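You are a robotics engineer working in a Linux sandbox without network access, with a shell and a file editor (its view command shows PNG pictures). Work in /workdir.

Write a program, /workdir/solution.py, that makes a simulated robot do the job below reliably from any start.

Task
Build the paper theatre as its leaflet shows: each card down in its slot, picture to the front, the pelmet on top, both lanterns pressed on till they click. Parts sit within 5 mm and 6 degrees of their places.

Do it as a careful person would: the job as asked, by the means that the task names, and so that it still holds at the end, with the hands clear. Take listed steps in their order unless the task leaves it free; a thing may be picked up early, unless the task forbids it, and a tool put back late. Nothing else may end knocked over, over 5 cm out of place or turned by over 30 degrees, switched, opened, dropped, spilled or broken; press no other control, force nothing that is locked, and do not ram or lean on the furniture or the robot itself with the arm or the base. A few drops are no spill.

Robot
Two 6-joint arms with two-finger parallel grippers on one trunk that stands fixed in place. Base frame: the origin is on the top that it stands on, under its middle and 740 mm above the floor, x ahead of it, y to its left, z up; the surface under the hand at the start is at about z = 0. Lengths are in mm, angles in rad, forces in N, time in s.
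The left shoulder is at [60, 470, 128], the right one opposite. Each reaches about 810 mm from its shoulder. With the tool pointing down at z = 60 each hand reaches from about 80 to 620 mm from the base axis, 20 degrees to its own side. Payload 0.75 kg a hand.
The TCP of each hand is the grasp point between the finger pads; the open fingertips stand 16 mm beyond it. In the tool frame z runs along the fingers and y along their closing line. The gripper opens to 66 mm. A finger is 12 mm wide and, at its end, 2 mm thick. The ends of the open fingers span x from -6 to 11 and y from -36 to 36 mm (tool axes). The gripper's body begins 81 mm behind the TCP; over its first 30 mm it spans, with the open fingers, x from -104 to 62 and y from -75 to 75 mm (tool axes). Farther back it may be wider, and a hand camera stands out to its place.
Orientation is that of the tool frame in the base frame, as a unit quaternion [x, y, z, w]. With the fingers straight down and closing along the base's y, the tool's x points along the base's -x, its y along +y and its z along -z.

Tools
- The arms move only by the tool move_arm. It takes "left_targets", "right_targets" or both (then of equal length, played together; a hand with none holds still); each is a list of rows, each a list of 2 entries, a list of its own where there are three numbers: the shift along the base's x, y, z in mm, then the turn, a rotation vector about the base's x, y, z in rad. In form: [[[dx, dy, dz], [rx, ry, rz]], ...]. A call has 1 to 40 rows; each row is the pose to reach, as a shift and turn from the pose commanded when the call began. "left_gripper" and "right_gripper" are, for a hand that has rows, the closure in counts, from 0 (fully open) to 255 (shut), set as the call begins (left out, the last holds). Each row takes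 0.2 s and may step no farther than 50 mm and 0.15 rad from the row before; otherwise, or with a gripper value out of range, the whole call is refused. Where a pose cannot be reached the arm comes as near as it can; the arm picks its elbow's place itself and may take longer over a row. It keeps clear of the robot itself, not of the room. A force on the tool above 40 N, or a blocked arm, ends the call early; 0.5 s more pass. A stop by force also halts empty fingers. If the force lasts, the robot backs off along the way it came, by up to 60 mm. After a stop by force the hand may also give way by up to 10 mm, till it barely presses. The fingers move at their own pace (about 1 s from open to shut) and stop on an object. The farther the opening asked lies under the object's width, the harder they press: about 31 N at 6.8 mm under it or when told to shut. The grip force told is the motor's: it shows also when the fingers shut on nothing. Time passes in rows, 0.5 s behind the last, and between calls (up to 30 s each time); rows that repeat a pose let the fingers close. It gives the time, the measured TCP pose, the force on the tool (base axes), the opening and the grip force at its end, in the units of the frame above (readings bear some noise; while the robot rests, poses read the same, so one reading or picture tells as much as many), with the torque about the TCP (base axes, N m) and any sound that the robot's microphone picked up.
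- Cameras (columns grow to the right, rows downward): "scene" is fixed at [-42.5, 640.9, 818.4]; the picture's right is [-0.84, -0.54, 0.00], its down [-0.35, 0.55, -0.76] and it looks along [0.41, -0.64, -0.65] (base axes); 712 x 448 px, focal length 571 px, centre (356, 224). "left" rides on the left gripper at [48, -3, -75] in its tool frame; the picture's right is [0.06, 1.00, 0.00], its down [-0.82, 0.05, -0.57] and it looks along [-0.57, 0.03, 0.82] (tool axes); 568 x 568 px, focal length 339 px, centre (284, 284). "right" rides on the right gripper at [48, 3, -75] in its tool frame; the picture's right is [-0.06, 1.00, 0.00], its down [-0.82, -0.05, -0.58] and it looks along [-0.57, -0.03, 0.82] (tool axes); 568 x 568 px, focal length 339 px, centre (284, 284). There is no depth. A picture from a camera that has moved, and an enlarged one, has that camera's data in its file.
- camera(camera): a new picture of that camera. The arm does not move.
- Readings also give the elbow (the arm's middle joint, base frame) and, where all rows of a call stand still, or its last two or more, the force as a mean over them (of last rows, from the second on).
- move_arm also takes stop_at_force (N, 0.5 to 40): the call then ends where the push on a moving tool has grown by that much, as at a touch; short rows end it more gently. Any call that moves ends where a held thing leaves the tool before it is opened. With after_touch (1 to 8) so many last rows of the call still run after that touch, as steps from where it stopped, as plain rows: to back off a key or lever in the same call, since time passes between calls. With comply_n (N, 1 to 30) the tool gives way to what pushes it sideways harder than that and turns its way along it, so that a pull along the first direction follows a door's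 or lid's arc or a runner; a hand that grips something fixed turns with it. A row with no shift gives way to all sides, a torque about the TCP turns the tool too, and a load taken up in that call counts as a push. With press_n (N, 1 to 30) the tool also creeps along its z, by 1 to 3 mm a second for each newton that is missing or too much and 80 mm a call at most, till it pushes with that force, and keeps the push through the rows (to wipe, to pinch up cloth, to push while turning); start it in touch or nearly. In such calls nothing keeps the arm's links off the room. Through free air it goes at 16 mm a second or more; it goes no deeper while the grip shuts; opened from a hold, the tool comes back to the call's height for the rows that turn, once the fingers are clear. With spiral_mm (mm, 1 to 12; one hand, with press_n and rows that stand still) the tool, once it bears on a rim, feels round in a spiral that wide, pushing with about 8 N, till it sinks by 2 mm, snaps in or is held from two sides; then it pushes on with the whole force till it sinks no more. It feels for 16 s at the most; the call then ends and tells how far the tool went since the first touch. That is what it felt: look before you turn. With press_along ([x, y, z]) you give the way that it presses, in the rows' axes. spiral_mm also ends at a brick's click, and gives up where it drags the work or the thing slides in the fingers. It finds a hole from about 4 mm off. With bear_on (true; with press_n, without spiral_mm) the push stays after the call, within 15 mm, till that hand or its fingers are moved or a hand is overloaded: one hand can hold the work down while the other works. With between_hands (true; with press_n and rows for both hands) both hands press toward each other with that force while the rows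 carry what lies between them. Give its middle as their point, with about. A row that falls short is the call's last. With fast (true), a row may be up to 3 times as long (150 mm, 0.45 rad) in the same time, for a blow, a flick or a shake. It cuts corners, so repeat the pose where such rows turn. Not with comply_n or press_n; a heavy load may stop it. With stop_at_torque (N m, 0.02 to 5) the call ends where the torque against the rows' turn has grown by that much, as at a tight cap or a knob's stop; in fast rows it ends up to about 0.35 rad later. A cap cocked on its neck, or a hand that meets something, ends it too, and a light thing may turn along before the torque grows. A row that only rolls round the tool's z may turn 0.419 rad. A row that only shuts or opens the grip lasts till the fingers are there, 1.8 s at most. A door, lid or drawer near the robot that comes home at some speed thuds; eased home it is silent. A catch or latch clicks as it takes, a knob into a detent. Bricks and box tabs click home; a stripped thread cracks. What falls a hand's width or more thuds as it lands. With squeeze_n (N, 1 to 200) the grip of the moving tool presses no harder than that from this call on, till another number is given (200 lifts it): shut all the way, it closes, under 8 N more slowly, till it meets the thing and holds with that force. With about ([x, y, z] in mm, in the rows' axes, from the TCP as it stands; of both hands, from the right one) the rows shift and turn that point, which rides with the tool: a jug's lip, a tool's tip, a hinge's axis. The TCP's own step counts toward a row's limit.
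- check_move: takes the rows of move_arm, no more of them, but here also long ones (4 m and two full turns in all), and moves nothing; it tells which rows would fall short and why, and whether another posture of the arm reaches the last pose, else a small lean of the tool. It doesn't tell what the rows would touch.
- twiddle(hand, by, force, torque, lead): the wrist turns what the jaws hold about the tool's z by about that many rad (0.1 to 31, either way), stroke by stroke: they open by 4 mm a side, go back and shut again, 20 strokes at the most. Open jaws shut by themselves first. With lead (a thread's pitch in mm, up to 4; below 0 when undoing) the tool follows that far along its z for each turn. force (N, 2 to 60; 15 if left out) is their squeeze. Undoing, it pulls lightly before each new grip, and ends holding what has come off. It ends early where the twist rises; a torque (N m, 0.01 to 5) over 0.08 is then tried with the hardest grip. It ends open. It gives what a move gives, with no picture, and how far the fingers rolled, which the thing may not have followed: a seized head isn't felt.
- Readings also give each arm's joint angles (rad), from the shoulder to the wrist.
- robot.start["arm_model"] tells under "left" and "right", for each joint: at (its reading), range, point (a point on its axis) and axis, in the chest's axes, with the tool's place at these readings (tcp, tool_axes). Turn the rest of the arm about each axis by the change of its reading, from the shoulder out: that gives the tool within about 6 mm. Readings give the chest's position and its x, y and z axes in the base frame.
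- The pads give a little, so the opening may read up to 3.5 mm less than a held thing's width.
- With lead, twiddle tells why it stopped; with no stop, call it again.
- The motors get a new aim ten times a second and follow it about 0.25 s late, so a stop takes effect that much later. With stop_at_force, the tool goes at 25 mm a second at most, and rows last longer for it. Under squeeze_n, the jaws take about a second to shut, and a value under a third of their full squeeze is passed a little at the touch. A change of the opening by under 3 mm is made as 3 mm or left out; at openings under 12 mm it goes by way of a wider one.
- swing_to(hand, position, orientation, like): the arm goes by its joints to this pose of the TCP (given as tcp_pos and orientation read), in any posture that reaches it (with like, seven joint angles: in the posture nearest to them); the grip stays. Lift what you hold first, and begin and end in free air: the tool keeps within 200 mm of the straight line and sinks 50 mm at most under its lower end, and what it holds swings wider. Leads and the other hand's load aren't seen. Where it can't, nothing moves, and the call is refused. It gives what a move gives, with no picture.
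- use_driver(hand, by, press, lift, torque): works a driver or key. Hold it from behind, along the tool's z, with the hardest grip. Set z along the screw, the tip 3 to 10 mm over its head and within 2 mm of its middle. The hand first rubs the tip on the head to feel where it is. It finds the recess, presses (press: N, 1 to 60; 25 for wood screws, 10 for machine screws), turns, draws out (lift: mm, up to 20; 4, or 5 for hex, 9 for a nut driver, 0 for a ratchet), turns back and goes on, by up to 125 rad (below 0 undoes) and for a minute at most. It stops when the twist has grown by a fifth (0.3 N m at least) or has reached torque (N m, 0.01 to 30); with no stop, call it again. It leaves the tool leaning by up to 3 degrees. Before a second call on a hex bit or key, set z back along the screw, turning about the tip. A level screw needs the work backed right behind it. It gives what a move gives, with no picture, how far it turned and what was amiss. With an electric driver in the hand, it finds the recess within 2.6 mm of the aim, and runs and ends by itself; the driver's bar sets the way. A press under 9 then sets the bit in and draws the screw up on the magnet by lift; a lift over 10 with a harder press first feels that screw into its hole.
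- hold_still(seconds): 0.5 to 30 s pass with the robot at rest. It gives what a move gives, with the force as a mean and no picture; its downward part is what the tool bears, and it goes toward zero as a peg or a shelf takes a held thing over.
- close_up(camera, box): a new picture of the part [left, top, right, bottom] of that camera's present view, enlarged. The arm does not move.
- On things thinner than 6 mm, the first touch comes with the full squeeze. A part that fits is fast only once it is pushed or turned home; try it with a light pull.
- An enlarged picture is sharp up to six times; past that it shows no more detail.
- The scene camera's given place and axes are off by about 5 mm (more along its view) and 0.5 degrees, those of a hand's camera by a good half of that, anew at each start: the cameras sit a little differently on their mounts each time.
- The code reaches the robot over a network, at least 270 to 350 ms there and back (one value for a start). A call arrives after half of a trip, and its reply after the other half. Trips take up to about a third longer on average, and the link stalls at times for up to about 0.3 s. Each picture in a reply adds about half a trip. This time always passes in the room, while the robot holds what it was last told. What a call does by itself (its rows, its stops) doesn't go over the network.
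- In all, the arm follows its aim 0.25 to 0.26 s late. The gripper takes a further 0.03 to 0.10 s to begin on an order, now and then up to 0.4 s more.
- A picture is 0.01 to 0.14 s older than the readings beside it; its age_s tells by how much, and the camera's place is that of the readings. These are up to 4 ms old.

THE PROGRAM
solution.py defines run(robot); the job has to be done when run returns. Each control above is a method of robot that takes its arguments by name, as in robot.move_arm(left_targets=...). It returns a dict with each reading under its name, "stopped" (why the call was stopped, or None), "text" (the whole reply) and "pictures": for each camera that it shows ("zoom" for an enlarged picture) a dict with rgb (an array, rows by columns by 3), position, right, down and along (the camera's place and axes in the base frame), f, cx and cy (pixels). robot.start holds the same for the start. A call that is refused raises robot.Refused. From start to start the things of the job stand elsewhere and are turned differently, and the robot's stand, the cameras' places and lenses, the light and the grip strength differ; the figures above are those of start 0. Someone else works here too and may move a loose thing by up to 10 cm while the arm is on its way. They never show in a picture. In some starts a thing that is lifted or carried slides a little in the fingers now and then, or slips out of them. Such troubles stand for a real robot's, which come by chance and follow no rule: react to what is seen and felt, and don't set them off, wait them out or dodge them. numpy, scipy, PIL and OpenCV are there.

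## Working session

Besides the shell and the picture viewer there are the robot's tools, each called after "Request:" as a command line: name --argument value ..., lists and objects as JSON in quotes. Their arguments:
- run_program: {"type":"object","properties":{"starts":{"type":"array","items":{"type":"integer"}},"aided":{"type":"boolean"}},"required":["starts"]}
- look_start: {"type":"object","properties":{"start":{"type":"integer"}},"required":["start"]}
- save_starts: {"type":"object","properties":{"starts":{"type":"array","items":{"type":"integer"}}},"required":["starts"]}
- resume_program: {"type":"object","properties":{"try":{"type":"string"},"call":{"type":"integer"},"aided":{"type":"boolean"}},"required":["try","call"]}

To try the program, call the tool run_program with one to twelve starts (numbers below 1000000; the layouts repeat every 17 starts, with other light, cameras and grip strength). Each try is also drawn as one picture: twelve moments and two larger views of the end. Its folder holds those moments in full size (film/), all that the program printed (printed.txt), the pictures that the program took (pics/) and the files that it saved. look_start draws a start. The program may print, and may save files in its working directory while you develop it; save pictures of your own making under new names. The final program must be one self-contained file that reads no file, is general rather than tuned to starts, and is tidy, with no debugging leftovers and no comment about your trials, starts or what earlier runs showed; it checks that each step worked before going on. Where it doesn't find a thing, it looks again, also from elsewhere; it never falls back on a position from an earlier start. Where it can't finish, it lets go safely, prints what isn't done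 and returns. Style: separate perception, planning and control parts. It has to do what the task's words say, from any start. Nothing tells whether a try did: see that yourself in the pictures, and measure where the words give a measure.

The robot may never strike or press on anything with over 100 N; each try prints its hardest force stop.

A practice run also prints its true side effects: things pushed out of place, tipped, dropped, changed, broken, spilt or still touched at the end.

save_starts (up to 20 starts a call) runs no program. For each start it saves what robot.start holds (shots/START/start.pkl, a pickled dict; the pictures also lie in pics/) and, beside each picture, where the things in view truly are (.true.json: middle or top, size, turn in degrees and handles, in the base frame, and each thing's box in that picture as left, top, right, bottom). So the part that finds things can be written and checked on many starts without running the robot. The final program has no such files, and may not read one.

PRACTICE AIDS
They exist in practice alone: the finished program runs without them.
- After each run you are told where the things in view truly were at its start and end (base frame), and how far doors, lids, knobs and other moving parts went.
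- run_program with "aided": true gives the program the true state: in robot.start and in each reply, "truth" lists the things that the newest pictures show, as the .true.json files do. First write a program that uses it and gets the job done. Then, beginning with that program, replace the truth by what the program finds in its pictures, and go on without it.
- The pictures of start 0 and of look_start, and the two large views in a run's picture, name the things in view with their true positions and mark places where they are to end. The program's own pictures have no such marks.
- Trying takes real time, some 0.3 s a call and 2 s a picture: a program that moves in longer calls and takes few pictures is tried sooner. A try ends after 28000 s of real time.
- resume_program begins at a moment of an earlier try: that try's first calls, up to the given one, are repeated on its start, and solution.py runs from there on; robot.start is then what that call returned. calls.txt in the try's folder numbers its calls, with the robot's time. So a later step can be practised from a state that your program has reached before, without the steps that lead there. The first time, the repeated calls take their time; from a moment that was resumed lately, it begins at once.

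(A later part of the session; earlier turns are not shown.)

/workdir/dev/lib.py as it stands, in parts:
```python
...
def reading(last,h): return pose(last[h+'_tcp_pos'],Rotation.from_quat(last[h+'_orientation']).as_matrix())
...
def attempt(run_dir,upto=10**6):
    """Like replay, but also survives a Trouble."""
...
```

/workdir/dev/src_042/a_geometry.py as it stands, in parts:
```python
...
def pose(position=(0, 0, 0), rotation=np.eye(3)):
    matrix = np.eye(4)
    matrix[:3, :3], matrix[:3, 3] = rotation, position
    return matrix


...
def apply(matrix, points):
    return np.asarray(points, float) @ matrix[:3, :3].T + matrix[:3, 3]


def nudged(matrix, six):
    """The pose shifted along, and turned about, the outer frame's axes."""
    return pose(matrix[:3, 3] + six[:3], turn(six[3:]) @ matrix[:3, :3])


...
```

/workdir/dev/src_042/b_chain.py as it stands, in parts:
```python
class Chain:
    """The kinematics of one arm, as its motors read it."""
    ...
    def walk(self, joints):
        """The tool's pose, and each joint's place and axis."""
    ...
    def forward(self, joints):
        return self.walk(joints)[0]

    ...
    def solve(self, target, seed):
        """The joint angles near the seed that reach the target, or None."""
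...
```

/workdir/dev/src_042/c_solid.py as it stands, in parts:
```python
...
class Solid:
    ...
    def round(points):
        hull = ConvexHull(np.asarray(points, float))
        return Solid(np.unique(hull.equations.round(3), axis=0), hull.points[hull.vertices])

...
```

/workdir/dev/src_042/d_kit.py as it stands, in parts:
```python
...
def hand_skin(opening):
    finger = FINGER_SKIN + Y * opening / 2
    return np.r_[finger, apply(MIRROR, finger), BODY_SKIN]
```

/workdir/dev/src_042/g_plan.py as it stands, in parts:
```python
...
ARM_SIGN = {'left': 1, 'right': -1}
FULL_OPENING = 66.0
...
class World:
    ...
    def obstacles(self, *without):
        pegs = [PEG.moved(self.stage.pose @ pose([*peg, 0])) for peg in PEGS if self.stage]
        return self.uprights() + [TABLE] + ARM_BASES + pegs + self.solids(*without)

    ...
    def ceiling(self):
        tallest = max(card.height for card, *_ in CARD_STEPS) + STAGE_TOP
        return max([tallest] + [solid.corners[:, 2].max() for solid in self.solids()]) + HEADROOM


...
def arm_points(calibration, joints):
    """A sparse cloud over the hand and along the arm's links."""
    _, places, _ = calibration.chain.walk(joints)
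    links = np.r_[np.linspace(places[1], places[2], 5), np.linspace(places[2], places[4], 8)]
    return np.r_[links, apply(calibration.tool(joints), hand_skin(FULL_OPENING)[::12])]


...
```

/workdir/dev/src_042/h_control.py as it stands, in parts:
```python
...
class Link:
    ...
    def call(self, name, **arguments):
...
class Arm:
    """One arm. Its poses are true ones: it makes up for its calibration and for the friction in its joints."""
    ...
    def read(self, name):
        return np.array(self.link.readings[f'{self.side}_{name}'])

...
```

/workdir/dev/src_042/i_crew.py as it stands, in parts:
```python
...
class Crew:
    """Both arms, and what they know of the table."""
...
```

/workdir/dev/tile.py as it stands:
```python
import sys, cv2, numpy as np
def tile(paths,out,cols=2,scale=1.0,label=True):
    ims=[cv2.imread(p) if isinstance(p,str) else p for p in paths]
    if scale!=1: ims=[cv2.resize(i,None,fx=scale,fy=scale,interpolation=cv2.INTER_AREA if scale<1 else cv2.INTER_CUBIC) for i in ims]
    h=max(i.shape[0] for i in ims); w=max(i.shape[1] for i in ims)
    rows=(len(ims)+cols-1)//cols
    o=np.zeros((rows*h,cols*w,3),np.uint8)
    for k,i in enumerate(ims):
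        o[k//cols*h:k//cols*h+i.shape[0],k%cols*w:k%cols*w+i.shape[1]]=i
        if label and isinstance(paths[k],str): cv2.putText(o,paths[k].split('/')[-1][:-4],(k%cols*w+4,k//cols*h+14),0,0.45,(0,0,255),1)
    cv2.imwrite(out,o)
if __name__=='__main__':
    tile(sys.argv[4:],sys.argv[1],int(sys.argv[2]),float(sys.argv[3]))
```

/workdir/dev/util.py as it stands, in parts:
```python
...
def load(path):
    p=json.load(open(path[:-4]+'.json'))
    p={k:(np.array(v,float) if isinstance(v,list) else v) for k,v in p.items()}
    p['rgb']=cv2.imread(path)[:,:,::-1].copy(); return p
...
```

```bash
cd /workdir && grep -n "def hand_skin" -B32 -A22 src/d_kit.py src/c_solid.py | cut -d- -f3- | cut -c1-150; cat > dev/armgap.py <<'EOF'
"""Least distance between the arms along each logged run (told poses)."""
exec(open('/workdir/dev/lib.py').read())
def dense(chain,q,opening):
    tool,places,_=chain.walk(q)
    links=np.r_[np.linspace(places[1],places[2],10),np.linspace(places[2],places[4],14)]
    return links,apply(tool,hand_skin(FULL_OPENING)[::2])
for d in sys.argv[1:]:
    st,L=pickle.load(open(d+'/log.pkl','rb'))
    ch={s:Chain(st['arm_model'][s],pose(st['chest position'])) for s in ARM_SIGN}
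    q={s:np.array(st[s+'_joint angles'])[ch[s].moving] for s in ARM_SIGN}; last=st; out=[]
    for i,(n,a,r) in enumerate(L,1):
        if n!='move_arm': continue
        s='left' if 'left_targets' in a else 'right'; o='left' if s=='right' else 'right'
        rows=a[s+'_targets']; t0=reading(last,s); qs=[]; j=q[s]
        if np.linalg.norm(rows[-1][0])>10 or len(rows)>6:
            for row in rows[1::2]:
                k=ch[s].solve(nudged(t0,np.ravel(row)),j)
                if k is not None: j=k; qs.append(k)
            if r.get('stopped'): qs=[]
        q={x:np.array(r[x+'_joint angles'])[ch[x].moving] for x in ARM_SIGN}; last=r
        if qs or r.get('stopped'):
            ol,oh=dense(ch[o],q[o],0); best=np.full(3,1e9)
            for k in qs+[q[s]]:
                if np.linalg.norm(ch[s].forward(k)[:3,3]-ch[o].forward(q[o])[:3,3])>600: continue
                l,h=dense(ch[s],k,0)
                best=np.minimum(best,[cdist(h,oh).min(),min(cdist(h,ol).min(),cdist(l,oh).min()),cdist(l,ol).min()])
            out.append((i,*best))
    out=np.array(out)
    print(d[5:],' '.join(f'{n} {out[:,c].min():.0f}@{int(out[out[:,c].argmin(),0])}' for c,n in ((1,'hand-hand'),(2,'hand-link'),(3,'link-link'))),flush=True)
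EOF
(python3 dev/armgap.py runs/046_start* runs/040* > /tmp/g1 2>&1 & python3 dev/armgap.py runs/039* runs/038* > /tmp/g2 2>&1; wait); cat /tmp/g1 /tmp/g2
```

```text
STAGE = Board('stage', 150, 206, STAGE_TOP)
SLOT_RIMS = functools.reduce(Edges.__add__, [slot_rim(card, *slot) for card, _, _, slot in CARD_STEPS])
RACK = Board('rack', 200, 210, RACK_TOP)

# The hand, in the tool's frame. A finger's y is counted from its place at the opening.
FINGERTIP = np.array([2.6, 0, 16])
FINGER_LINES = [[(13.4, 13.6, -12), (7.9, 2.5, 14.5)], [(6, 0.05, 16), (-1.5, 0.05, 15.8)],
                [(-2.83, 0.21, 14), (-22.4, 5.62, -40)]]
FINGER = Solid.round(np.r_[box([-2.3, 7.6], [0, 2], [16]), box([-23, 21], [5.6, 25], [-40]),
                           box([-28, 28], [7, 26], [-52]), box([-22, 22], [8, 26], [-74])])
HAND_BODY = [Solid.round(box(*sides)) for sides in (
    ([-26, 24], [-77, 77], [-100, -74]), ([-112, -35], [-30, 30], [-142, -97]), ([-40, 36], [-36, 36], [-230, -100]))]
HAND_CAMERA = Solid.round(box([20, 64], [-14, 14], [-94, -72]))
FINGER_SKIN = FINGER.skin(5)
BODY_SKIN = np.vstack([solid.skin(12) for solid in HAND_BODY + [HAND_CAMERA]])
MIRROR = np.diag([1.0, -1, 1, 1])


def finger_edges(opening):
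    lines = [np.array(line) + Y * opening / 2 for line in FINGER_LINES]
    return Edges.of(lines + [apply(MIRROR, line[::-1]) for line in lines], 2)


def finger_solids(tool, opening):
    return [FINGER.moved(tool @ side @ pose(Y * opening / 2)) for side in (np.eye(4), MIRROR)]


def hand_solids(tool, opening):
    return finger_solids(tool, opening) + [solid.moved(tool) for solid in HAND_BODY + [HAND_CAMERA]]


src/d_kit.py:208:def hand_skin(opening):
    finger = FINGER_SKIN + Y * opening / 2
    return np.r_[finger, apply(MIRROR, finger), BODY_SKIN]
046_start1044 hand-hand 32@308 hand-link 133@329 link-link 261@426
046_start113 hand-hand 25@250 hand-link 135@305 link-link 264@453
046_start115 hand-hand 32@644 hand-link 134@292 link-link 254@37
046_start119 hand-hand 2@168 hand-link 67@167 link-link 127@167
046_start124 hand-hand 17@312 hand-link 118@351 link-link 255@351
046_start125 hand-hand 27@383 hand-link 106@300 link-link 256@300
046_start126 hand-hand 18@340 hand-link 125@496 link-link 251@340
046_start127 hand-hand 31@148 hand-link 107@238 link-link 253@1
040_start101 hand-hand 47@298 hand-link 135@246 link-link 265@420
040_start102 hand-hand 28@349 hand-link 134@309 link-link 257@349
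040_start103 hand-hand 27@291 hand-link 128@257 link-link 252@291
040_start104 hand-hand 28@496 hand-link 92@108 link-link 251@428
040_start105 hand-hand 39@352 hand-link 151@385 link-link 287@382
040_start106 hand-hand 32@346 hand-link 142@346 link-link 267@346
040_start107 hand-hand 12@332 hand-link 137@332 link-link 247@332
040_start108 hand-hand 28@351 hand-link 141@448 link-link 256@351
040_start109 hand-hand 33@341 hand-link 128@287 link-link 258@395
040_start110 hand-hand 41@154 hand-link 118@252 link-link 209@38
040_start111 hand-hand 52@491 hand-link 133@317 link-link 282@480
040_start98 hand-hand 33@334 hand-link 112@334 link-link 248@334
039_start100 hand-hand 31@231 hand-link 140@109 link-link 260@412
039_start88 hand-hand 27@657 hand-link 130@573 link-link 281@573
039_start89 hand-hand 23@362 hand-link 102@362 link-link 241@362
039_start90 hand-hand 18@368 hand-link 146@189 link-link 261@368
039_start92 hand-hand 34@296 hand-link 127@456 link-link 260@456
039_start93 hand-hand 33@248 hand-link 113@294 link-link 266@294
039_start94 hand-hand 49@468 hand-link 127@142 link-link 267@29
039_start95 hand-hand 12@350 hand-link 102@125 link-link 237@36
039_start96 hand-hand 15@227 hand-link 133@401 link-link 255@401
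039_start97 hand-hand 23@177 hand-link 121@271 link-link 236@306
039_start98 hand-hand 61@273 hand-link 174@356 link-link 316@356
039_start99 hand-hand 10@214 hand-link 127@397 link-link 240@383
038_start73 hand-hand 12@331 hand-link 145@178 link-link 260@331
038_start74 hand-hand 28@316 hand-link 121@316 link-link 255@316
038_start79 hand-hand 32@381 hand-link 131@381 link-link 251@381
038_start80 hand-hand 12@296 hand-link 113@264 link-link 238@296
038_start81 hand-hand 48@247 hand-link 121@334 link-link 262@334
038_start82 hand-hand 23@220 hand-link 124@274 link-link 247@398
038_start83 hand-hand 46@387 hand-link 147@329 link-link 264@387
038_start84 hand-hand 27@28 hand-link 141@363 link-link 231@28
038_start85 hand-hand 3@127 hand-link 38@127 link-link 158@127
038_start86 hand-hand 22@291 hand-link 122@291 link-link 244@291
038_start87 hand-hand 29@376 hand-link 91@112 link-link 253@433
038_start91 hand-hand 32@427 hand-link 105@272 link-link 254@272
```

```bash
cd /workdir && cat > dev/armgap2.py <<'EOF'
"""run:call ... : the calibrated hand-hand gap along that call, and who made the call."""
exec(open('/workdir/dev/lib.py').read())
_send=Arm.send
def send(self,aims,**o):
    n0=len(_LOG); q0=self.joints; r=_send(self,aims,**o)
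    if n0<AT<=len(_LOG):
        f=sys._getframe(1); names=[]; crew=None
        while f and f.f_code.co_name!='build':
            names.append(f.f_code.co_name); crew=crew or getattr(f.f_locals.get('self'),'crew',None); f=f.f_back
        other=crew.other(self); oh=apply(other.tool,hand_skin(other.opening))
        path=[j for a,b in zip([q0]+aims,aims) for j in np.linspace(a,b,3)]
        d=[cdist(apply(self.calibration.tool(j),hand_skin(self.opening)),oh).min() for j in path]
        k=int(np.argmin(d)); h=apply(self.calibration.tool(path[k]),hand_skin(self.opening)); i,j=np.unravel_index(cdist(h,oh).argmin(),(len(h),len(oh)))
        print(RUN[5:],AT,self.side,'<'.join(names[1:6]),'gap %.0f at %d/%d, end %.0f'%(min(d),k,len(d),d[-1]),hand_skin(self.opening)[i].round(),hand_skin(other.opening)[j].round(),flush=True)
    return r
Arm.send=send
for a in sys.argv[1:]:
    RUN,AT=a.split(':'); AT=int(AT); attempt(RUN,AT+2)
EOF
(SRC=dev/src_038 python3 dev/armgap2.py runs/039_start99:214 runs/039_start95:350 runs/038_start73:331 runs/038_start80:296 runs/039_start96:227 runs/038_start85:127 > /tmp/g1 2>&1 & python3 dev/armgap2.py runs/046_start124:312 runs/046_start126:340 runs/046_start119:124 runs/046_start113:250 runs/046_start125:383 >/tmp/g2 2>&1;  SRC=dev/src_040 python3 dev/armgap2.py runs/040_start107:332 >>/tmp/g2 2>&1; wait); cut -c1-220 /tmp/g1 /tmp/g2
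```

```text
039_start99 214 left travel<see_stage<measure<carry_out<attempt gap 27 at 47/63, end 52 [-14. -48. -16.] [-112.   30.  -97.]
039_start95 350 right travel<park<travel<fetch<carry_out gap 13 at 11/54, end 294 [-112.   30.  -97.] [-112.  -30. -136.]
038_start73 331 right travel<park<travel<fetch<carry_out gap 16 at 11/54, end 290 [-112.   30.  -97.] [-112.  -30. -125.]
038_start80 296 right travel<park<travel<fetch<carry_out gap 24 at 10/51, end 305 [-112.   30.  -97.] [-112.  -30. -114.]
039_start96 227 left travel<see_stage<measure<carry_out<attempt gap 24 at 49/66, end 54 [-11. -45.  -8.] [-112.   30.  -97.]
038_start85 127 right rise<let_go<set_down<carry_out<attempt gap 1 at 11/30, end 5 [-112.   30. -125.] [ -2. -33.  16.]
046_start124 312 right travel<park<travel<fetch<carry_out gap 17 at 11/54, end 289 [-112.   30.  -97.] [-112.  -30. -136.]
046_start126 340 right travel<park<travel<fetch<carry_out gap 19 at 10/51, end 309 [-112.   30.  -97.] [-112.  -30. -136.]
046_start119 124 right travel<approach<carry<set_down<carry_out gap 1 at 46/54, end 2 [-112.  -30. -125.] [-112.   30.  -97.]
046_start113 250 left travel<see_stage<measure<carry_out<attempt gap 26 at 49/66, end 55 [ -9. -43.  -3.] [-112.   30.  -97.]
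046_start125 383 right follow<carry<carry_out<attempt<fit_card gap 34 at 47/54, end 34 [-112.   30. -125.] [-93. -30. -97.]
040_start107 332 right travel<park<travel<fetch<carry_out gap 6 at 11/54, end 278 [-112.   30.  -97.] [-112.  -30. -125.]
```

```bash
cd /workdir && cat > dev/trav.py <<'EOF'
"""out.pkl runs...: records every travel without making way."""
exec(open('/workdir/dev/lib.py').read())
import copy
_travel=Crew.travel; T=[]
def travel(self,arm,goal,opening=FULL_OPENING,make_way=True,rest=4):
    o=self.other(arm); f=sys._getframe(1).f_code.co_name
    if not make_way and goal is not None:
        w=self.world; c=arm.calibration
        T.append(dict(run=RUN,n=len(_LOG),who=f,side=arm.side,q=arm.joints,goal=goal,otool=o.tool,oopen=o.opening,olinks=arm_points(o.calibration,o.joints)[:13],
            obst=[(s.corners,s.planes) for s in w.obstacles()],ceil=w.ceiling(),walls=list(w.walls),surveyed=w.surveyed,cal=(c.offsets,c.base,c.flange),model=self.link.robot.start['arm_model'][arm.side],chest=self.link.robot.start['chest position']))
    return _travel(self,arm,goal,opening,make_way,rest)
Crew.travel=travel
for RUN in sys.argv[2:]: attempt(RUN)
pickle.dump(T,open(sys.argv[1],'wb'))
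EOF
sed -n 1,21p src/c_solid.py; (SRC=dev/src_038 python3 dev/trav.py /tmp/t1.pkl runs/039_start99 runs/039_start95 runs/038_start73 runs/038_start80 runs/039_start96 runs/039_start90 runs/039_start89 runs/038_start82 > /tmp/g1 2>&1 & python3 dev/trav.py /tmp/t2.pkl runs/046_start124 runs/046_start126 runs/046_start113 runs/046_start125 runs/046_start115 runs/046_start127 >/tmp/g2 2>&1;  SRC=dev/src_040 python3 dev/trav.py /tmp/t3.pkl runs/040_start107 runs/040_start103 >>/tmp/g2 2>&1; wait); ls -la /tmp/t?.pkl
```

```text
@dataclass
class Solid:
    """A convex body."""
    planes: np.ndarray
    corners: np.ndarray

    @staticmethod
    def round(points):
        hull = ConvexHull(np.asarray(points, float))
        return Solid(np.unique(hull.equations.round(3), axis=0), hull.points[hull.vertices])

    def moved(self, matrix):
        return Solid(self.planes @ inverse(matrix), apply(matrix, self.corners))

    def skin(self, step):
        """Points along the body's edges and across its faces."""
        pairs = {tuple(sorted(pair)) for face in ConvexHull(self.corners).simplices
                 for pair in itertools.combinations(face, 2)}
        points = np.r_[self.corners, Edges.of([self.corners[list(pair)] for pair in pairs], step).points]
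        return points[np.unique((points / step).round(), axis=0, return_index=True)[1]]

-rw-r--r-- 1 agent agent 1905475 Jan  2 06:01 /tmp/t1.pkl
-rw-r--r-- 1 agent agent 1328987 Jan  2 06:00 /tmp/t2.pkl
-rw-r--r-- 1 agent agent  477204 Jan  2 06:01 /tmp/t3.pkl
```

```bash
cd /workdir && ls src dev && wc -l src/*.py && cat src/g_plan.py
```

```text
dev:
an2.py
an3.py
an4.py
armgap.py
armgap2.py
att.py
build.py
c1.pkl
c1.py
c2.py
c3.py
cal.pkl
cal12.py
cap.py
cap_0.pkl
cap_3.pkl
cap_4.pkl
cap_5.pkl
cap_6.pkl
caplib.py
col.pkl
col.py
col2.py
devtail.py
e1.py
e2.py
e3.py
e4.py
ed.py
f1.py
f2.py
fake.py
fake2.py
fake3.py
fake4.py
final_041.py
fing.pkl
fing2.pkl
fit0.py
g1.py
g2.py
g3.py
g4.py
g5.py
h98.py
hcases.py
htest.py
k1.py
lg.py
lib.py
m1.py
m2.py
m3.py
m4.py
m5.py
moves.py
opening.py
p1.py
p2.py
p3.py
p4.py
pv.py
q1.py
q2.py
q3.py
q4.py
q5.py
q6.py
q7.py
r1.py
r2.py
s113.py
sheet.py
slides.py
sm.py
src_024
src_027
src_029
src_030
src_033
src_034
src_035
src_036
src_037
src_038
src_040
src_042
src_v1
stops.py
t1.py
t2.py
t3.py
t4.py
t5.py
t6.py
tab.py
tile.py
tint.py
trav.py
undefined.py
util.py
x1.py
x2.py
x3.py
x4.py
x5.py
x6.py
xarm.py
xbase.py
xdrop.py
xhead.py
xx.py

src:
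0_head.py
a_geometry.py
b_chain.py
c_solid.py
d_kit.py
e_vision.py
f_percept.py
f_percept2.py
g_plan.py
h_control.py
i_crew.py
j_job.py
k_build.py
    12 src/0_head.py
    56 src/a_geometry.py
    42 src/b_chain.py
    79 src/c_solid.py
   210 src/d_kit.py
   167 src/e_vision.py
   219 src/f_percept.py
   136 src/f_percept2.py
   355 src/g_plan.py
   209 src/h_control.py
   188 src/i_crew.py
   487 src/j_job.py
   122 src/k_build.py
  2282 total
# ======================================================================================================
# Planning: where things are, how to take them and where to look from
# ======================================================================================================

ARM_SIGN = {'left': 1, 'right': -1}
FULL_OPENING = 66.0
HOVER = 4.0             # between a part and its place, before it goes in
HEADROOM = 20.0         # between a travelling hand and the tallest thing
ELBOW_ROOM = 65.0       # between an elbow's axis and a wall
NEAREST_WALL = 620.0    # to either side of the trunk
RACK_TO_WALL = 315.0    # from the middle of the right rack
STRETCHED = 0.7         # an elbow's angle under which friction alone reads as nearly a force that stops the arm
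FIELD = 0.8             # the tangent of half a hand camera's field of view
NOWHERE = np.zeros((0, 3))
TRUNK = Solid.round(np.r_[ring(40, 0), ring(40, 900)][::4])
TABLE = Solid.round(box([-500, 1000], [-1000, 1000], [-50, 0]))
WALL = Solid.round(box([-500, 1000], [-1, 1], [0, 900]))
ARM_BASES = [Solid.round(np.vstack(rings)[::4] + [60, sign * 470, 0]) for sign in (1, -1)
             for rings in ((ring(105, 0), ring(105, 10), ring(62, 82)), (ring(50, 82), ring(50, 160)))]


class Trouble(Exception):
    """A step could not be done."""


class Misjudged(Trouble):
    """A closer look has shown that a step must be planned anew."""


class Barred(Trouble):
    """The robot does not take an arm to the pose that is commanded."""


FAULTS = (Trouble, ArithmeticError, LookupError, ValueError, cv2.error)


@dataclass(eq=False)
class Thing:
    """A board on the table, or a part and the board that it stands on."""
    kind: object
    local: np.ndarray
    board: object = None

    @property
    def pose(self):
        return self.local if self.board is None else self.board.pose @ self.local

    @property
    def solid(self):
        return self.kind.solid.moved(self.pose)


class World:
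    def __init__(self):
        self.stage, self.cards, self.pelmet, self.things, self.surveyed = None, [], None, [], False
        self.walls = [-NEAREST_WALL, NEAREST_WALL]

    def floors_at(self, point):
        """The heights of what a lantern with its middle here may rest on: a board, the table or, at an edge, either."""
        boards = [thing for thing in self.things if isinstance(thing.kind, Board)]
        outside = [(board.kind.height, board.solid.distance(np.r_[point[:2], 8][None], 10)) for board in boards]
        return {height for height, by in outside if by < 6} | ({0.0} if all(by > 2 for _, by in outside) else set())

    def solids(self, *without):
        return [thing.solid for thing in self.things if thing not in without]

    def uprights(self):
        """What no hand can pass over."""
        return [TRUNK] + [WALL.moved(pose(Y * y)) for y in self.walls]

    def obstacles(self, *without):
        pegs = [PEG.moved(self.stage.pose @ pose([*peg, 0])) for peg in PEGS if self.stage]
        return self.uprights() + [TABLE] + ARM_BASES + pegs + self.solids(*without)

    def card_points(self, *without):
        """A cloud over the cards, which are too thin to be met by one over the hand."""
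        cards = [thing for thing in self.cards if thing in self.things and thing not in without]
        return np.vstack([NOWHERE] + [apply(card.pose, card.kind.skin) for card in cards])

    def ceiling(self):
        tallest = max(card.height for card, *_ in CARD_STEPS) + STAGE_TOP
        return max([tallest] + [solid.corners[:, 2].max() for solid in self.solids()]) + HEADROOM


def clearance(points, solids, limit=25.0):
    return min(solid.distance(points, limit) for solid in solids)


def between(start, end, step):
    """Poses along the straight way, without the first."""
    way = gap(start, end)
    count = max(1, int(np.ceil(max(np.linalg.norm(way[:3]), 300 * np.linalg.norm(way[3:])) / step)))
    return [nudged(start, way * i / count) for i in range(1, count + 1)]


def swept(skin, poses, step=15.0):
    along = poses[:1] + [at for start, end in zip(poses, poses[1:]) for at in between(start, end, step)]
    return np.vstack([apply(at, skin) for at in along])


def raised(tool, ceiling):
    """The tool's pose, straight up from this one, at which the whole hand is over the ceiling."""
    return shifted(tool, Z * max(0.0, ceiling - apply(tool, FINGERTIP)[2] + 10))


def elbow_room(world, calibration, joints):
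    return np.diff([world.walls[0], calibration.chain.walk(joints)[1][2, 1], world.walls[1]]).min()


def posture(world, calibration, tool):
    """The joint angles for a tool pose, or None. The elbow is up and bent, the wrist bent and off the waist's axis."""
    wrist = apply(tool, [0, 0, -200]) - calibration.chain.points[0]
    waist = np.arctan2(wrist[1], wrist[0])
    roll = (waist - np.arctan2(-tool[1, 0], -tool[0, 0]) + np.pi) % (2 * np.pi) - np.pi
    mirror = np.sign(calibration.chain.axes[0, 2])
    joints = calibration.joints(tool, np.array([mirror * waist, 0, 1.6, 0, 1.4, mirror * np.clip(roll, -2.8, 2.8)]))
    if joints is None or joints[2] < 0.55 or joints[4] < 0.3 or abs(joints[3]) > 1.6 or np.hypot(*wrist[:2]) < 70:
        return None
    limits = calibration.chain.limits
    within = (joints > limits[:, 0] + 0.12).all() and (joints < limits[:, 1] - 0.12).all()
    return joints if within and elbow_room(world, calibration, joints) > ELBOW_ROOM else None


def arm_points(calibration, joints):
    """A sparse cloud over the hand and along the arm's links."""
    _, places, _ = calibration.chain.walk(joints)
    links = np.r_[np.linspace(places[1], places[2], 5), np.linspace(places[2], places[4], 8)]
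    return np.r_[links, apply(calibration.tool(joints), hand_skin(FULL_OPENING)[::12])]


def apart(points, others):
    return cdist(points, others).min(initial=np.inf) > 65


def straight(calibration, joints, tools, step):
    """The joint angles that take the tool through these poses in straight lines."""
    path = []
    for start, end in zip([calibration.tool(joints)] + tools, tools):
        for tool in between(start, end, step):
            joints = calibration.joints(tool, joints)
            if joints is None:
                raise Trouble('an arm cannot reach that far')
            path.append(joints)
    return path


def ascent(calibration, joints, ceiling, step):
    """The joint angles that take the fingertips straight up over the ceiling. The hand leans toward its shoulder as
    far as it must to get there."""
    high = raised(calibration.tool(joints), ceiling)
    tip = apply(high, FINGERTIP)
    axis = unit(np.cross(tip - calibration.chain.points[0], Z))
    for lean in np.radians(range(0, 41, 8)):
        tool = pose(tip, turn(axis * lean)) @ pose(-tip) @ high
        top = calibration.joints(tool, joints)
        if top is not None and top[2] > min(joints[2], 0.5) - 0.01:
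            return straight(calibration, joints, [tool], step)
    raise Trouble('an arm cannot rise far enough')


def route(world, calibration, start, goal):
    """The joint angles that take an empty hand from one posture to another, over everything if need be, or None."""
    if goal is None:
        return None
    obstacles, skin = world.obstacles(), hand_skin(FULL_OPENING)
    hands = np.vstack([apply(calibration.tool(joints), skin) for joints in (start, goal)])
    room = max(clearance(hands, obstacles, 33) - 8, clearance(hands, world.uprights(), 14) - 2)
    least = min(ELBOW_ROOM, elbow_room(world, calibration, start)) - 8
    ceilings = [0] * world.surveyed + [world.ceiling() + extra for extra in (0, 30, 70)]
    for by_hub, ceiling in itertools.product((False, True), ceilings):
        try:
            up, down = [[joints] + ascent(calibration, joints, ceiling, 40) for joints in (start, goal)]
        except Trouble:
            continue
        halfway = (up[-1] + down[-1]) / 2
        stops = [up[-1]] + [np.r_[min(halfway[0], 0.9), -0.1, 1.6, 0, 1.6, halfway[5]]] * by_hub + [down[-1]]
        across = [joints for first, last in zip(stops, stops[1:])
                  for joints in np.linspace(first, last, int(np.abs(first - last).max() / 0.11) + 3)]
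        path = up + across + down[::-1]
        if (clearance(swept(skin, [calibration.tool(joints) for joints in across], 30), obstacles) >= room
                and min(elbow_room(world, calibration, joints) for joints in path) > least):
            return [joints for before, joints in zip(path, path[1:]) if np.abs(joints - before).max() > 1e-4] or [goal]
    return None


def looking(calibration, target, azimuth_deg, elevation_deg, distance, lift_deg=0.0, roll_deg=0.0):
    """The tool pose whose camera sees the target from the front, or from this far round to the left of it."""
    azimuth, elevation, lift, roll = np.radians([azimuth_deg, elevation_deg, lift_deg, roll_deg])
    along = np.array([np.cos(azimuth) * np.cos(elevation), -np.sin(azimuth) * np.cos(elevation), -np.sin(elevation)])
    right = unit(np.cross(Z, along))
    rotation = np.c_[right, np.cross(along, right), along] @ turn(Z * roll) @ turn(-X * lift)
    return pose(target - along * distance, rotation) @ inverse(calibration.mount)


def free_posture(world, calibration, tool):
    """The joint angles for a pose at which the hand and arm are well clear of everything, or None."""
    hand = apply(tool, hand_skin(FULL_OPENING))
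    lowest = 60 if world.surveyed else world.ceiling()
    if hand[:, 0].min() < -70 or hand[:, 2].min() < lowest or clearance(hand, world.obstacles(), 35) < 35:
        return None
    joints = posture(world, calibration, tool)
    if joints is None or joints[2] < STRETCHED or abs(joints[5]) > 2.4:
        return None
    if posture(world, calibration, raised(tool, world.ceiling())) is None:
        return None
    return joints if TRUNK.distance(arm_points(calibration, joints)[:13], 60) >= 60 else None


def vantages(world, calibration, edges, solids, avoid=NOWHERE, framing=NOWHERE, elevations=(22, 34, 48),
             azimuths=range(-70, 71, 14), clear=0.85):
    """Postures from which these edges are seen well, the best first. The arm keeps clear of the points to avoid,
    and the picture takes in the points to frame."""
    target, ranked = (edges.points.min(0) + edges.points.max(0)) / 2, []
    for azimuth, elevation, distance in itertools.product(azimuths, elevations, (190, 240, 300, 370, 450)):
        eye = (looking(calibration, target, azimuth, elevation, distance) @ calibration.mount)[:3, 3]
        merit = edges.seen_from(eye, solids + [TRUNK]).mean() - (azimuth / 90) ** 2 - distance / 1500 - elevation / 250
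        ranked += [(merit - abs(roll) / 1500, azimuth, elevation, distance, roll) for roll in (0, -55, 55)]
    for _, azimuth, elevation, distance, roll in sorted(ranked, reverse=True):
        tool = looking(calibration, target, azimuth, elevation, distance, 8, roll)
        camera = tool @ calibration.mount
        framed = apply(inverse(camera), framing)
        if (edges.seen_from(camera[:3, 3], finger_solids(tool, FULL_OPENING)).mean() < clear
                or (np.abs(framed[:, :2]) > FIELD * framed[:, 2:]).any()):
            continue
        joints = free_posture(world, calibration, tool)
        if joints is not None and apart(arm_points(calibration, joints), avoid):
            yield joints


def survey_postures(world, calibration, sign, stage):
    """Postures that see the stage from near by, each as unlike the earlier ones as may be."""
    options = []
    for azimuth, elevation, roll in itertools.product((20, 45, 65, 80, 95, 110), (33, 43, 55, 70), (0, -40, 40)):
        tools = (looking(calibration, stage[:3, 3], sign * azimuth, elevation, distance, 10, roll)
                 for distance in (260, 300, 340, 390, 440))
        postures = (free_posture(world, calibration, tool) for tool in tools)
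        options += itertools.islice((joints for joints in postures if joints is not None), 1)
    chosen = [np.mean(options, axis=0)]
    while options:
        novelty = cdist(options, chosen).min(1)
        chosen.append(options.pop(novelty.argmax() if len(chosen) > 1 else novelty.argmin()))
        yield chosen[-1]


def pinching(point, sign, tilt):
    """The tool's pose in a card's frame, with the fingertips at this point. The hand leans toward its own side."""
    rotation = turn(-X * sign * tilt) @ np.c_[sign * Y, sign * X, -Z]
    return pose(point, rotation) @ pose(-FINGERTIP)


@dataclass
class Transfer:
    """How a part goes from where it stands to its place."""
    side: str
    hold: np.ndarray     # the part's pose in the tool's frame
    start: np.ndarray    # the part's pose as it is taken
    height: float = 0.0          # of the part's frame while it is carried
    taking: np.ndarray = None    # clouds of where the arm passes as it takes the part, and as it places it
    placing: np.ndarray = None

    def tool(self, where):
        return where @ inverse(self.hold)

    def aloft(self, where):
        return self.tool(shifted(where, Z * (self.height - where[2, 3])))


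def access(world, calibration, tool, part, opening, most=6.0):
    """How much room the hand has as it comes straight down to a pose, less a toll for a stretched or twisted arm,
    and the arm's postures there and above. None if it is out of reach."""
    path, postures = [tool, raised(tool, world.ceiling())], []
    for at in path:
        postures.append(posture(world, calibration, at))
        if postures[-1] is None:
            return None
    room = min(clearance(swept(hand_skin(opening), path), world.obstacles(part), most),
               clearance(world.card_points(part), hand_solids(tool, opening), most))
    return room - 4 * max(0.0, 1.0 - min(joints[2] for joints in postures)) - 0.2 * abs(postures[0][5]), postures


def plan_transfer(world, calibrations, permits, part, goal):
    """The arm, grip, tilt and carrying height that leave the most room, of those that the robot permits."""
    kind, ranked = part.kind, []
    for side, (rank, point), tilt in itertools.product(calibrations, enumerate(kind.grips), kind.tilts):
        calibration, grip = calibrations[side], pinching(point, ARM_SIGN[side], tilt)
        placing = access(world, calibration, goal @ grip, part, kind.opening)
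        for start in (part.pose @ pose(rotation=turn(Z * yaw)) for yaw in kind.yaws if placing):
            taking = access(world, calibration, start @ grip, part, kind.span)
            if taking:
                merit = min(taking[0], placing[0]) + 0.1 * taking[0] - kind.toll * tilt - 0.3 * rank
                ranked.append((merit, Transfer(side, inverse(grip), start), taking[1], placing[1]))
    tallest = max(thing.solid.corners[:, 2].max() for thing in world.things if world.stage in (thing, thing.board))
    for _, transfer, taking, placing in sorted(ranked, key=lambda entry: -entry[0]):
        calibration = calibrations[transfer.side]
        load = np.r_[hand_skin(kind.opening)[::3], apply(transfer.hold, kind.skin)]
        for transfer.height in np.arange(tallest + TAB_DEPTH + 22, world.ceiling() + 45, 10):
            way = [transfer.aloft(transfer.start), transfer.aloft(goal)]
            if clearance(swept(load, way), world.obstacles(part)) >= 18:
                break
        aloft = [posture(world, calibration, tool) for tool in way]
        if all(joints is not None for joints in aloft) and permits(transfer.side, transfer.tool(transfer.start)):
            transfer.taking = np.vstack([arm_points(calibration, joints) for joints in taking + aloft[:1]])
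            transfer.placing = np.vstack([arm_points(calibration, joints) for joints in placing + aloft[1:]])
            return transfer
    raise Trouble(f'neither arm can take the {kind.name} to its place')


def upright(where):
    return where[2, 2] > 0.9


def clearings(world, part, room):
    """Spots on the table before the stage that have this much room."""
    spots = [apply(world.stage.pose, [x, y, -STAGE_TOP]) for x in (-125, -165) for y in (-40, -100, 0, 60, 150)]
    others = [solid for solid in world.obstacles(part) if solid is not TABLE]
    return [spot for spot in spots if clearance(np.array([spot + 10 * Z]), others, room) >= room]


def lying_grip(lean_deg, flip):
    """The tool's pose in the frame of a lying lantern, with the hand leaning toward its cap."""
    rotation = turn(Y * np.radians(lean_deg)) @ np.c_[flip * Z, -flip * Y, X]
    return pose(Z * 7 + 3.5 * rotation[:, 2], rotation) @ pose(-FINGERTIP)


def plan_righting(world, calibrations, permits, part):
    """How to take a lying lantern and the pose to set it down in: steep enough to fall on its base, or else
    lying again, where the hand can lean toward its cap."""
    obstacles = world.obstacles(part)

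    def ease(side, tool):
        """Above zero where the hand can come down to this pose."""
        if clearance(apply(tool, BODY_SKIN), obstacles) < 10:
            return -1.0
        reached = access(world, calibrations[side], shifted(tool, Z * 3), part, LANTERN.span, 3)
        return reached[0] - 0.3 / reached[1][0][4] if reached else -1.0

    sides = sorted(calibrations, key=lambda side: -ARM_SIGN[side] * part.pose[1, 3])
    starts, takings = [part.pose @ pose(rotation=turn(Z * roll)) for roll in np.radians([0, 15, -15])], []
    for side, lean, flip in itertools.product(sides, (45, 35, 25, 15, 0, -15, -30), (1, -1)):
        grip = lying_grip(lean, flip)
        usable = (start for start in starts if ease(side, start @ grip) > 0 and permits(side, start @ grip))
        takings += [(lean, Transfer(side, inverse(grip), start)) for start in itertools.islice(usable, 1)]
    ways = [(min(lean + tilt, 90), transfer) for lean, transfer in takings for tilt in (50, 40) if lean + tilt > 62]
    ways += [(0, transfer) for lean, transfer in sorted(takings, key=lambda entry: abs(entry[0]))]
    for rise, transfer in ways:
        ranked = []
        for spot, heading in itertools.product(clearings(world, part, 40)[:3], LANTERN.yaws):
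            goal = resting(*spot[:2], 0.0, heading) @ pose(Z * 7, turn(-Y * np.radians(rise))) @ pose(-Z * 7)
            goal = shifted(goal, -Z * apply(goal, LANTERN.body)[:, 2].min())
            tools = [transfer.tool(goal)] + [goal @ lying_grip(35, -1)] * (not rise)
            ranked.append((min(ease(transfer.side, tool) for tool in tools), goal))
        for merit, goal in sorted(ranked, key=lambda entry: -entry[0]):
            if merit > 0 and permits(transfer.side, transfer.tool(goal)):
                return transfer, goal
    raise Trouble('a lantern lies out of reach')
```

```bash
cd /workdir && cat src/i_crew.py
```

```text
# ======================================================================================================
# The job: both arms together, and getting to know the table
# ======================================================================================================

SURVEY_VIEWS = 7
LOOKOUTS = [('right', 290, -110), ('left', 290, 110), ('right', 330, -330), ('left', 330, 330)]


def note(*words):
    pass


def persist(action, tries=3):
    """Does something again if it runs into trouble."""
    for _ in range(tries - 1):
        with suppress(Trouble):
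            return action()
        note('AGAIN')
    return action()


class Crew:
    """Both arms, and what they know of the table."""

    def __init__(self, robot):
        self.link = Link(robot)
        self.arms = {side: Arm(self.link, side) for side in ARM_SIGN}
        self.world = World()

    def calibrations(self):
        return {side: arm.calibration for side, arm in self.arms.items()}

    def other(self, arm):
        return self.arms['left' if arm.side == 'right' else 'right']

    def arm_beside(self, where):
        return self.arms['left' if where[1, 3] > self.world.stage.pose[1, 3] else 'right']

    def hiders(self, viewer, *without):
        """What may stand in this arm's line of sight."""
        other = self.other(viewer)
        return (self.world.solids(self.world.stage, *without) + [TRUNK] + finger_solids(viewer.tool, viewer.opening)
                + hand_solids(other.tool, other.opening))

    def rise(self, arm):
        if raised(arm.tool, self.world.ceiling())[2, 3] - arm.tool[2, 3] > 15:
            path = straight(arm.calibration, arm.joints, [shifted(arm.tool, Z * 15)], 25)
            arm.drive(path + ascent(arm.calibration, path[-1], self.world.ceiling(), 25), free=False)

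    def permits(self, side, tool):
        """Whether the robot's own guard, which is wider than an arm's base, lets the hand come down to this pose."""
        if clearance(apply(tool, hand_skin(FULL_OPENING)), ARM_BASES, 60) >= 60:
            return True
        arm = self.arms[side]
        nearer = shifted(tool, 5 * unit((arm.chain.points[0] - tool[:3, 3]) * [1, 1, 0]) - 3 * Z)
        postures = [posture(self.world, arm.calibration, at) for at in (raised(nearer, self.world.ceiling()), nearer)]
        return all(joints is not None for joints in postures) and arm.may_pass(postures)

    def park(self, arm):
        parked = pose([280, ARM_SIGN[arm.side] * 480, 290], np.c_[-X, Y, -Z])
        self.travel(arm, posture(self.world, arm.calibration, parked), make_way=False, rest=0)

    def travel(self, arm, goal, opening=FULL_OPENING, make_way=True, rest=4):
        """Takes an empty hand over everything to this posture; the other arm makes way if it must."""
        for tries_left in (2, 1, 0):
            path, other = route(self.world, arm.calibration, arm.joints, goal), self.other(arm)
            if not path:
                raise Trouble(f'the {arm.side} arm has no clear way')
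            passed = np.vstack([arm_points(arm.calibration, joints) for joints in path[::2] + [goal]])
            if make_way and not apart(passed, arm_points(other.calibration, other.joints)):
                self.park(other)
            arm.sag = np.zeros(6)
            try:
                arm.drive(path, rest=rest, **arm.closure(opening))
                break
            except Trouble:
                if not tries_left or arm.joints[2] > STRETCHED + 0.25:
                    raise
        if np.abs(arm.miss(arm.calibration.tool(goal), FINGERTIP) / spread(45, 12)).max() > 1:
            raise Trouble(f'the {arm.side} arm did not get where it was sent')

    def within_reach(self, arm, goals):
        """Those of these postures that the arm has a way to, each from where it then is."""
        return (goal for goal in goals if route(self.world, arm.calibration, arm.joints, goal))

    def vantages(self, arm, edges, solids=(), *limits, **demands):
        return self.within_reach(arm, vantages(self.world, arm.calibration, edges, list(solids), *limits, **demands))

    def viewers(self, edges, solids=()):
        """Brings the hands' cameras, one after the other, to see these edges. Yields each arm."""
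        nearer = self.arm_beside(pose(edges.points.mean(0)))
        for arm in (nearer, self.other(nearer)):
            goal = next(self.vantages(arm, edges, solids, elevations=(38, 50, 62)), None)
            if goal is not None:
                self.travel(arm, goal)
                yield arm

    def stage_seen(self, arm, hiders):
        """The stage's pose as this arm's camera has it, or None. It is searched for widely if it has been moved."""
        stage = self.world.stage
        found = find_stage(arm.look(stage.solid.corners, 10), stage.pose, hiders, 6)
        return find_stage(arm.look(), stage.pose, hiders, 110) if found is None else found


class Survey:
    """Finds the stage, learns the arms' errors from it, and finds the racks."""

    def __init__(self, crew):
        self.crew, self.world = crew, crew.world

    def discover_stage(self):
        for side, x, y in LOOKOUTS:
            arm, near = self.crew.arms[side], placement(x, y, 0, STAGE_TOP)
            tool = looking(arm.calibration, near[:3, 3], 35 * ARM_SIGN[side], 68, 430, 8)
            for goal in self.crew.within_reach(arm, [posture(self.world, arm.calibration, tool)]):
                self.crew.travel(arm, goal)
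                found = discover_stage(arm.look(), near)
                if found is not None:
                    return level(found)
        raise Trouble('the stage is nowhere in sight')

    def calibrate(self, arm, stage):
        """Learns the arm's errors from views of the stage. Gives the stage's pose as this arm has it."""
        calibration, views, sightings = arm.calibration, [], []
        for goal in self.crew.within_reach(arm, survey_postures(self.world, calibration, ARM_SIGN[arm.side], stage)):
            self.crew.travel(arm, goal)
            view, joints = arm.look(), arm.joints
            views.append(view)
            mounted = calibration.learn_mount(views, arm.opening)
            view.camera = calibration.camera(joints)
            seen = sight_stage(view, stage, finger_solids(arm.tool, arm.opening)) if mounted else None
            if seen is None:
                note('not seen', mounted)
                if len(views) - len(sightings) > 5:
                    break
                continue
            sightings.append((joints, *seen))
            stage, misfits = calibration.learn_arm(sightings, stage)
            if misfits.max() > 25:
                raise Trouble('the stage has been moved')
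            if len(sightings) == SURVEY_VIEWS:
                note('calibrate', arm.side, stage[:3, 3], misfits)
                return stage
        raise Trouble(f'the {arm.side} camera does not see the stage well enough')

    def find_racks(self):
        racks = {}
        for side, aside in (('left', 240), ('right', -240), ('left', 400), ('right', -400)):
            arm, near = self.crew.arms[side], self.world.stage.pose @ pose([20, aside, RACK_TOP - STAGE_TOP])
            goal = next(self.crew.vantages(arm, RACK.rim.moved(near)), None)
            if goal is None:
                continue
            self.crew.travel(arm, goal)
            view = arm.look()
            found, share, number = max([(*find_board(view, rack_edges(number), near, 160, 21), number)
                                        for number in {0, 1} - set(racks)], key=lambda entry: entry[1])
            note('rack', number, found[:3, 3], share)
            if share > 0.5:
                racks[number] = Thing(RACK, level(found, RACK_TOP))
            if len(racks) == 2:
                return racks
        raise Trouble('the racks are not in sight')

    def calibrate_arms(self):
        """Calibrates both arms by the stage, which must stand still meanwhile. Gives its pose."""
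        right, left = self.crew.arms['right'], self.crew.arms['left']
        for arm in (right, left):
            arm.calibration.adopt(np.zeros(18))
        self.crew.park(left)
        stage = self.calibrate(right, self.discover_stage())
        last_post = right.joints
        stage_for_left = self.calibrate(left, stage)
        left.calibration.base = stage @ inverse(stage_for_left) @ left.calibration.base
        self.crew.travel(right, last_post)
        if find_stage(right.look(), stage, finger_solids(right.tool, right.opening), 4) is None:
            raise Trouble('the stage has been moved')
        return stage

    def carry_out(self):
        world = self.world
        world.stage = Thing(STAGE, persist(self.calibrate_arms))
        world.things.append(world.stage)
        racks = persist(self.find_racks)
        world.cards = [Thing(card, pose([*slot, 0]), racks[rack]) for card, rack, slot, _ in CARD_STEPS]
        world.pelmet = Thing(PELMET, pose(PELMET_SLOT), racks[1])
        world.things += [racks[0], racks[1], *world.cards, world.pelmet]
        world.walls[0] = min(world.walls[0], racks[1].pose[1, 3] - RACK_TO_WALL)
        world.surveyed = True
```

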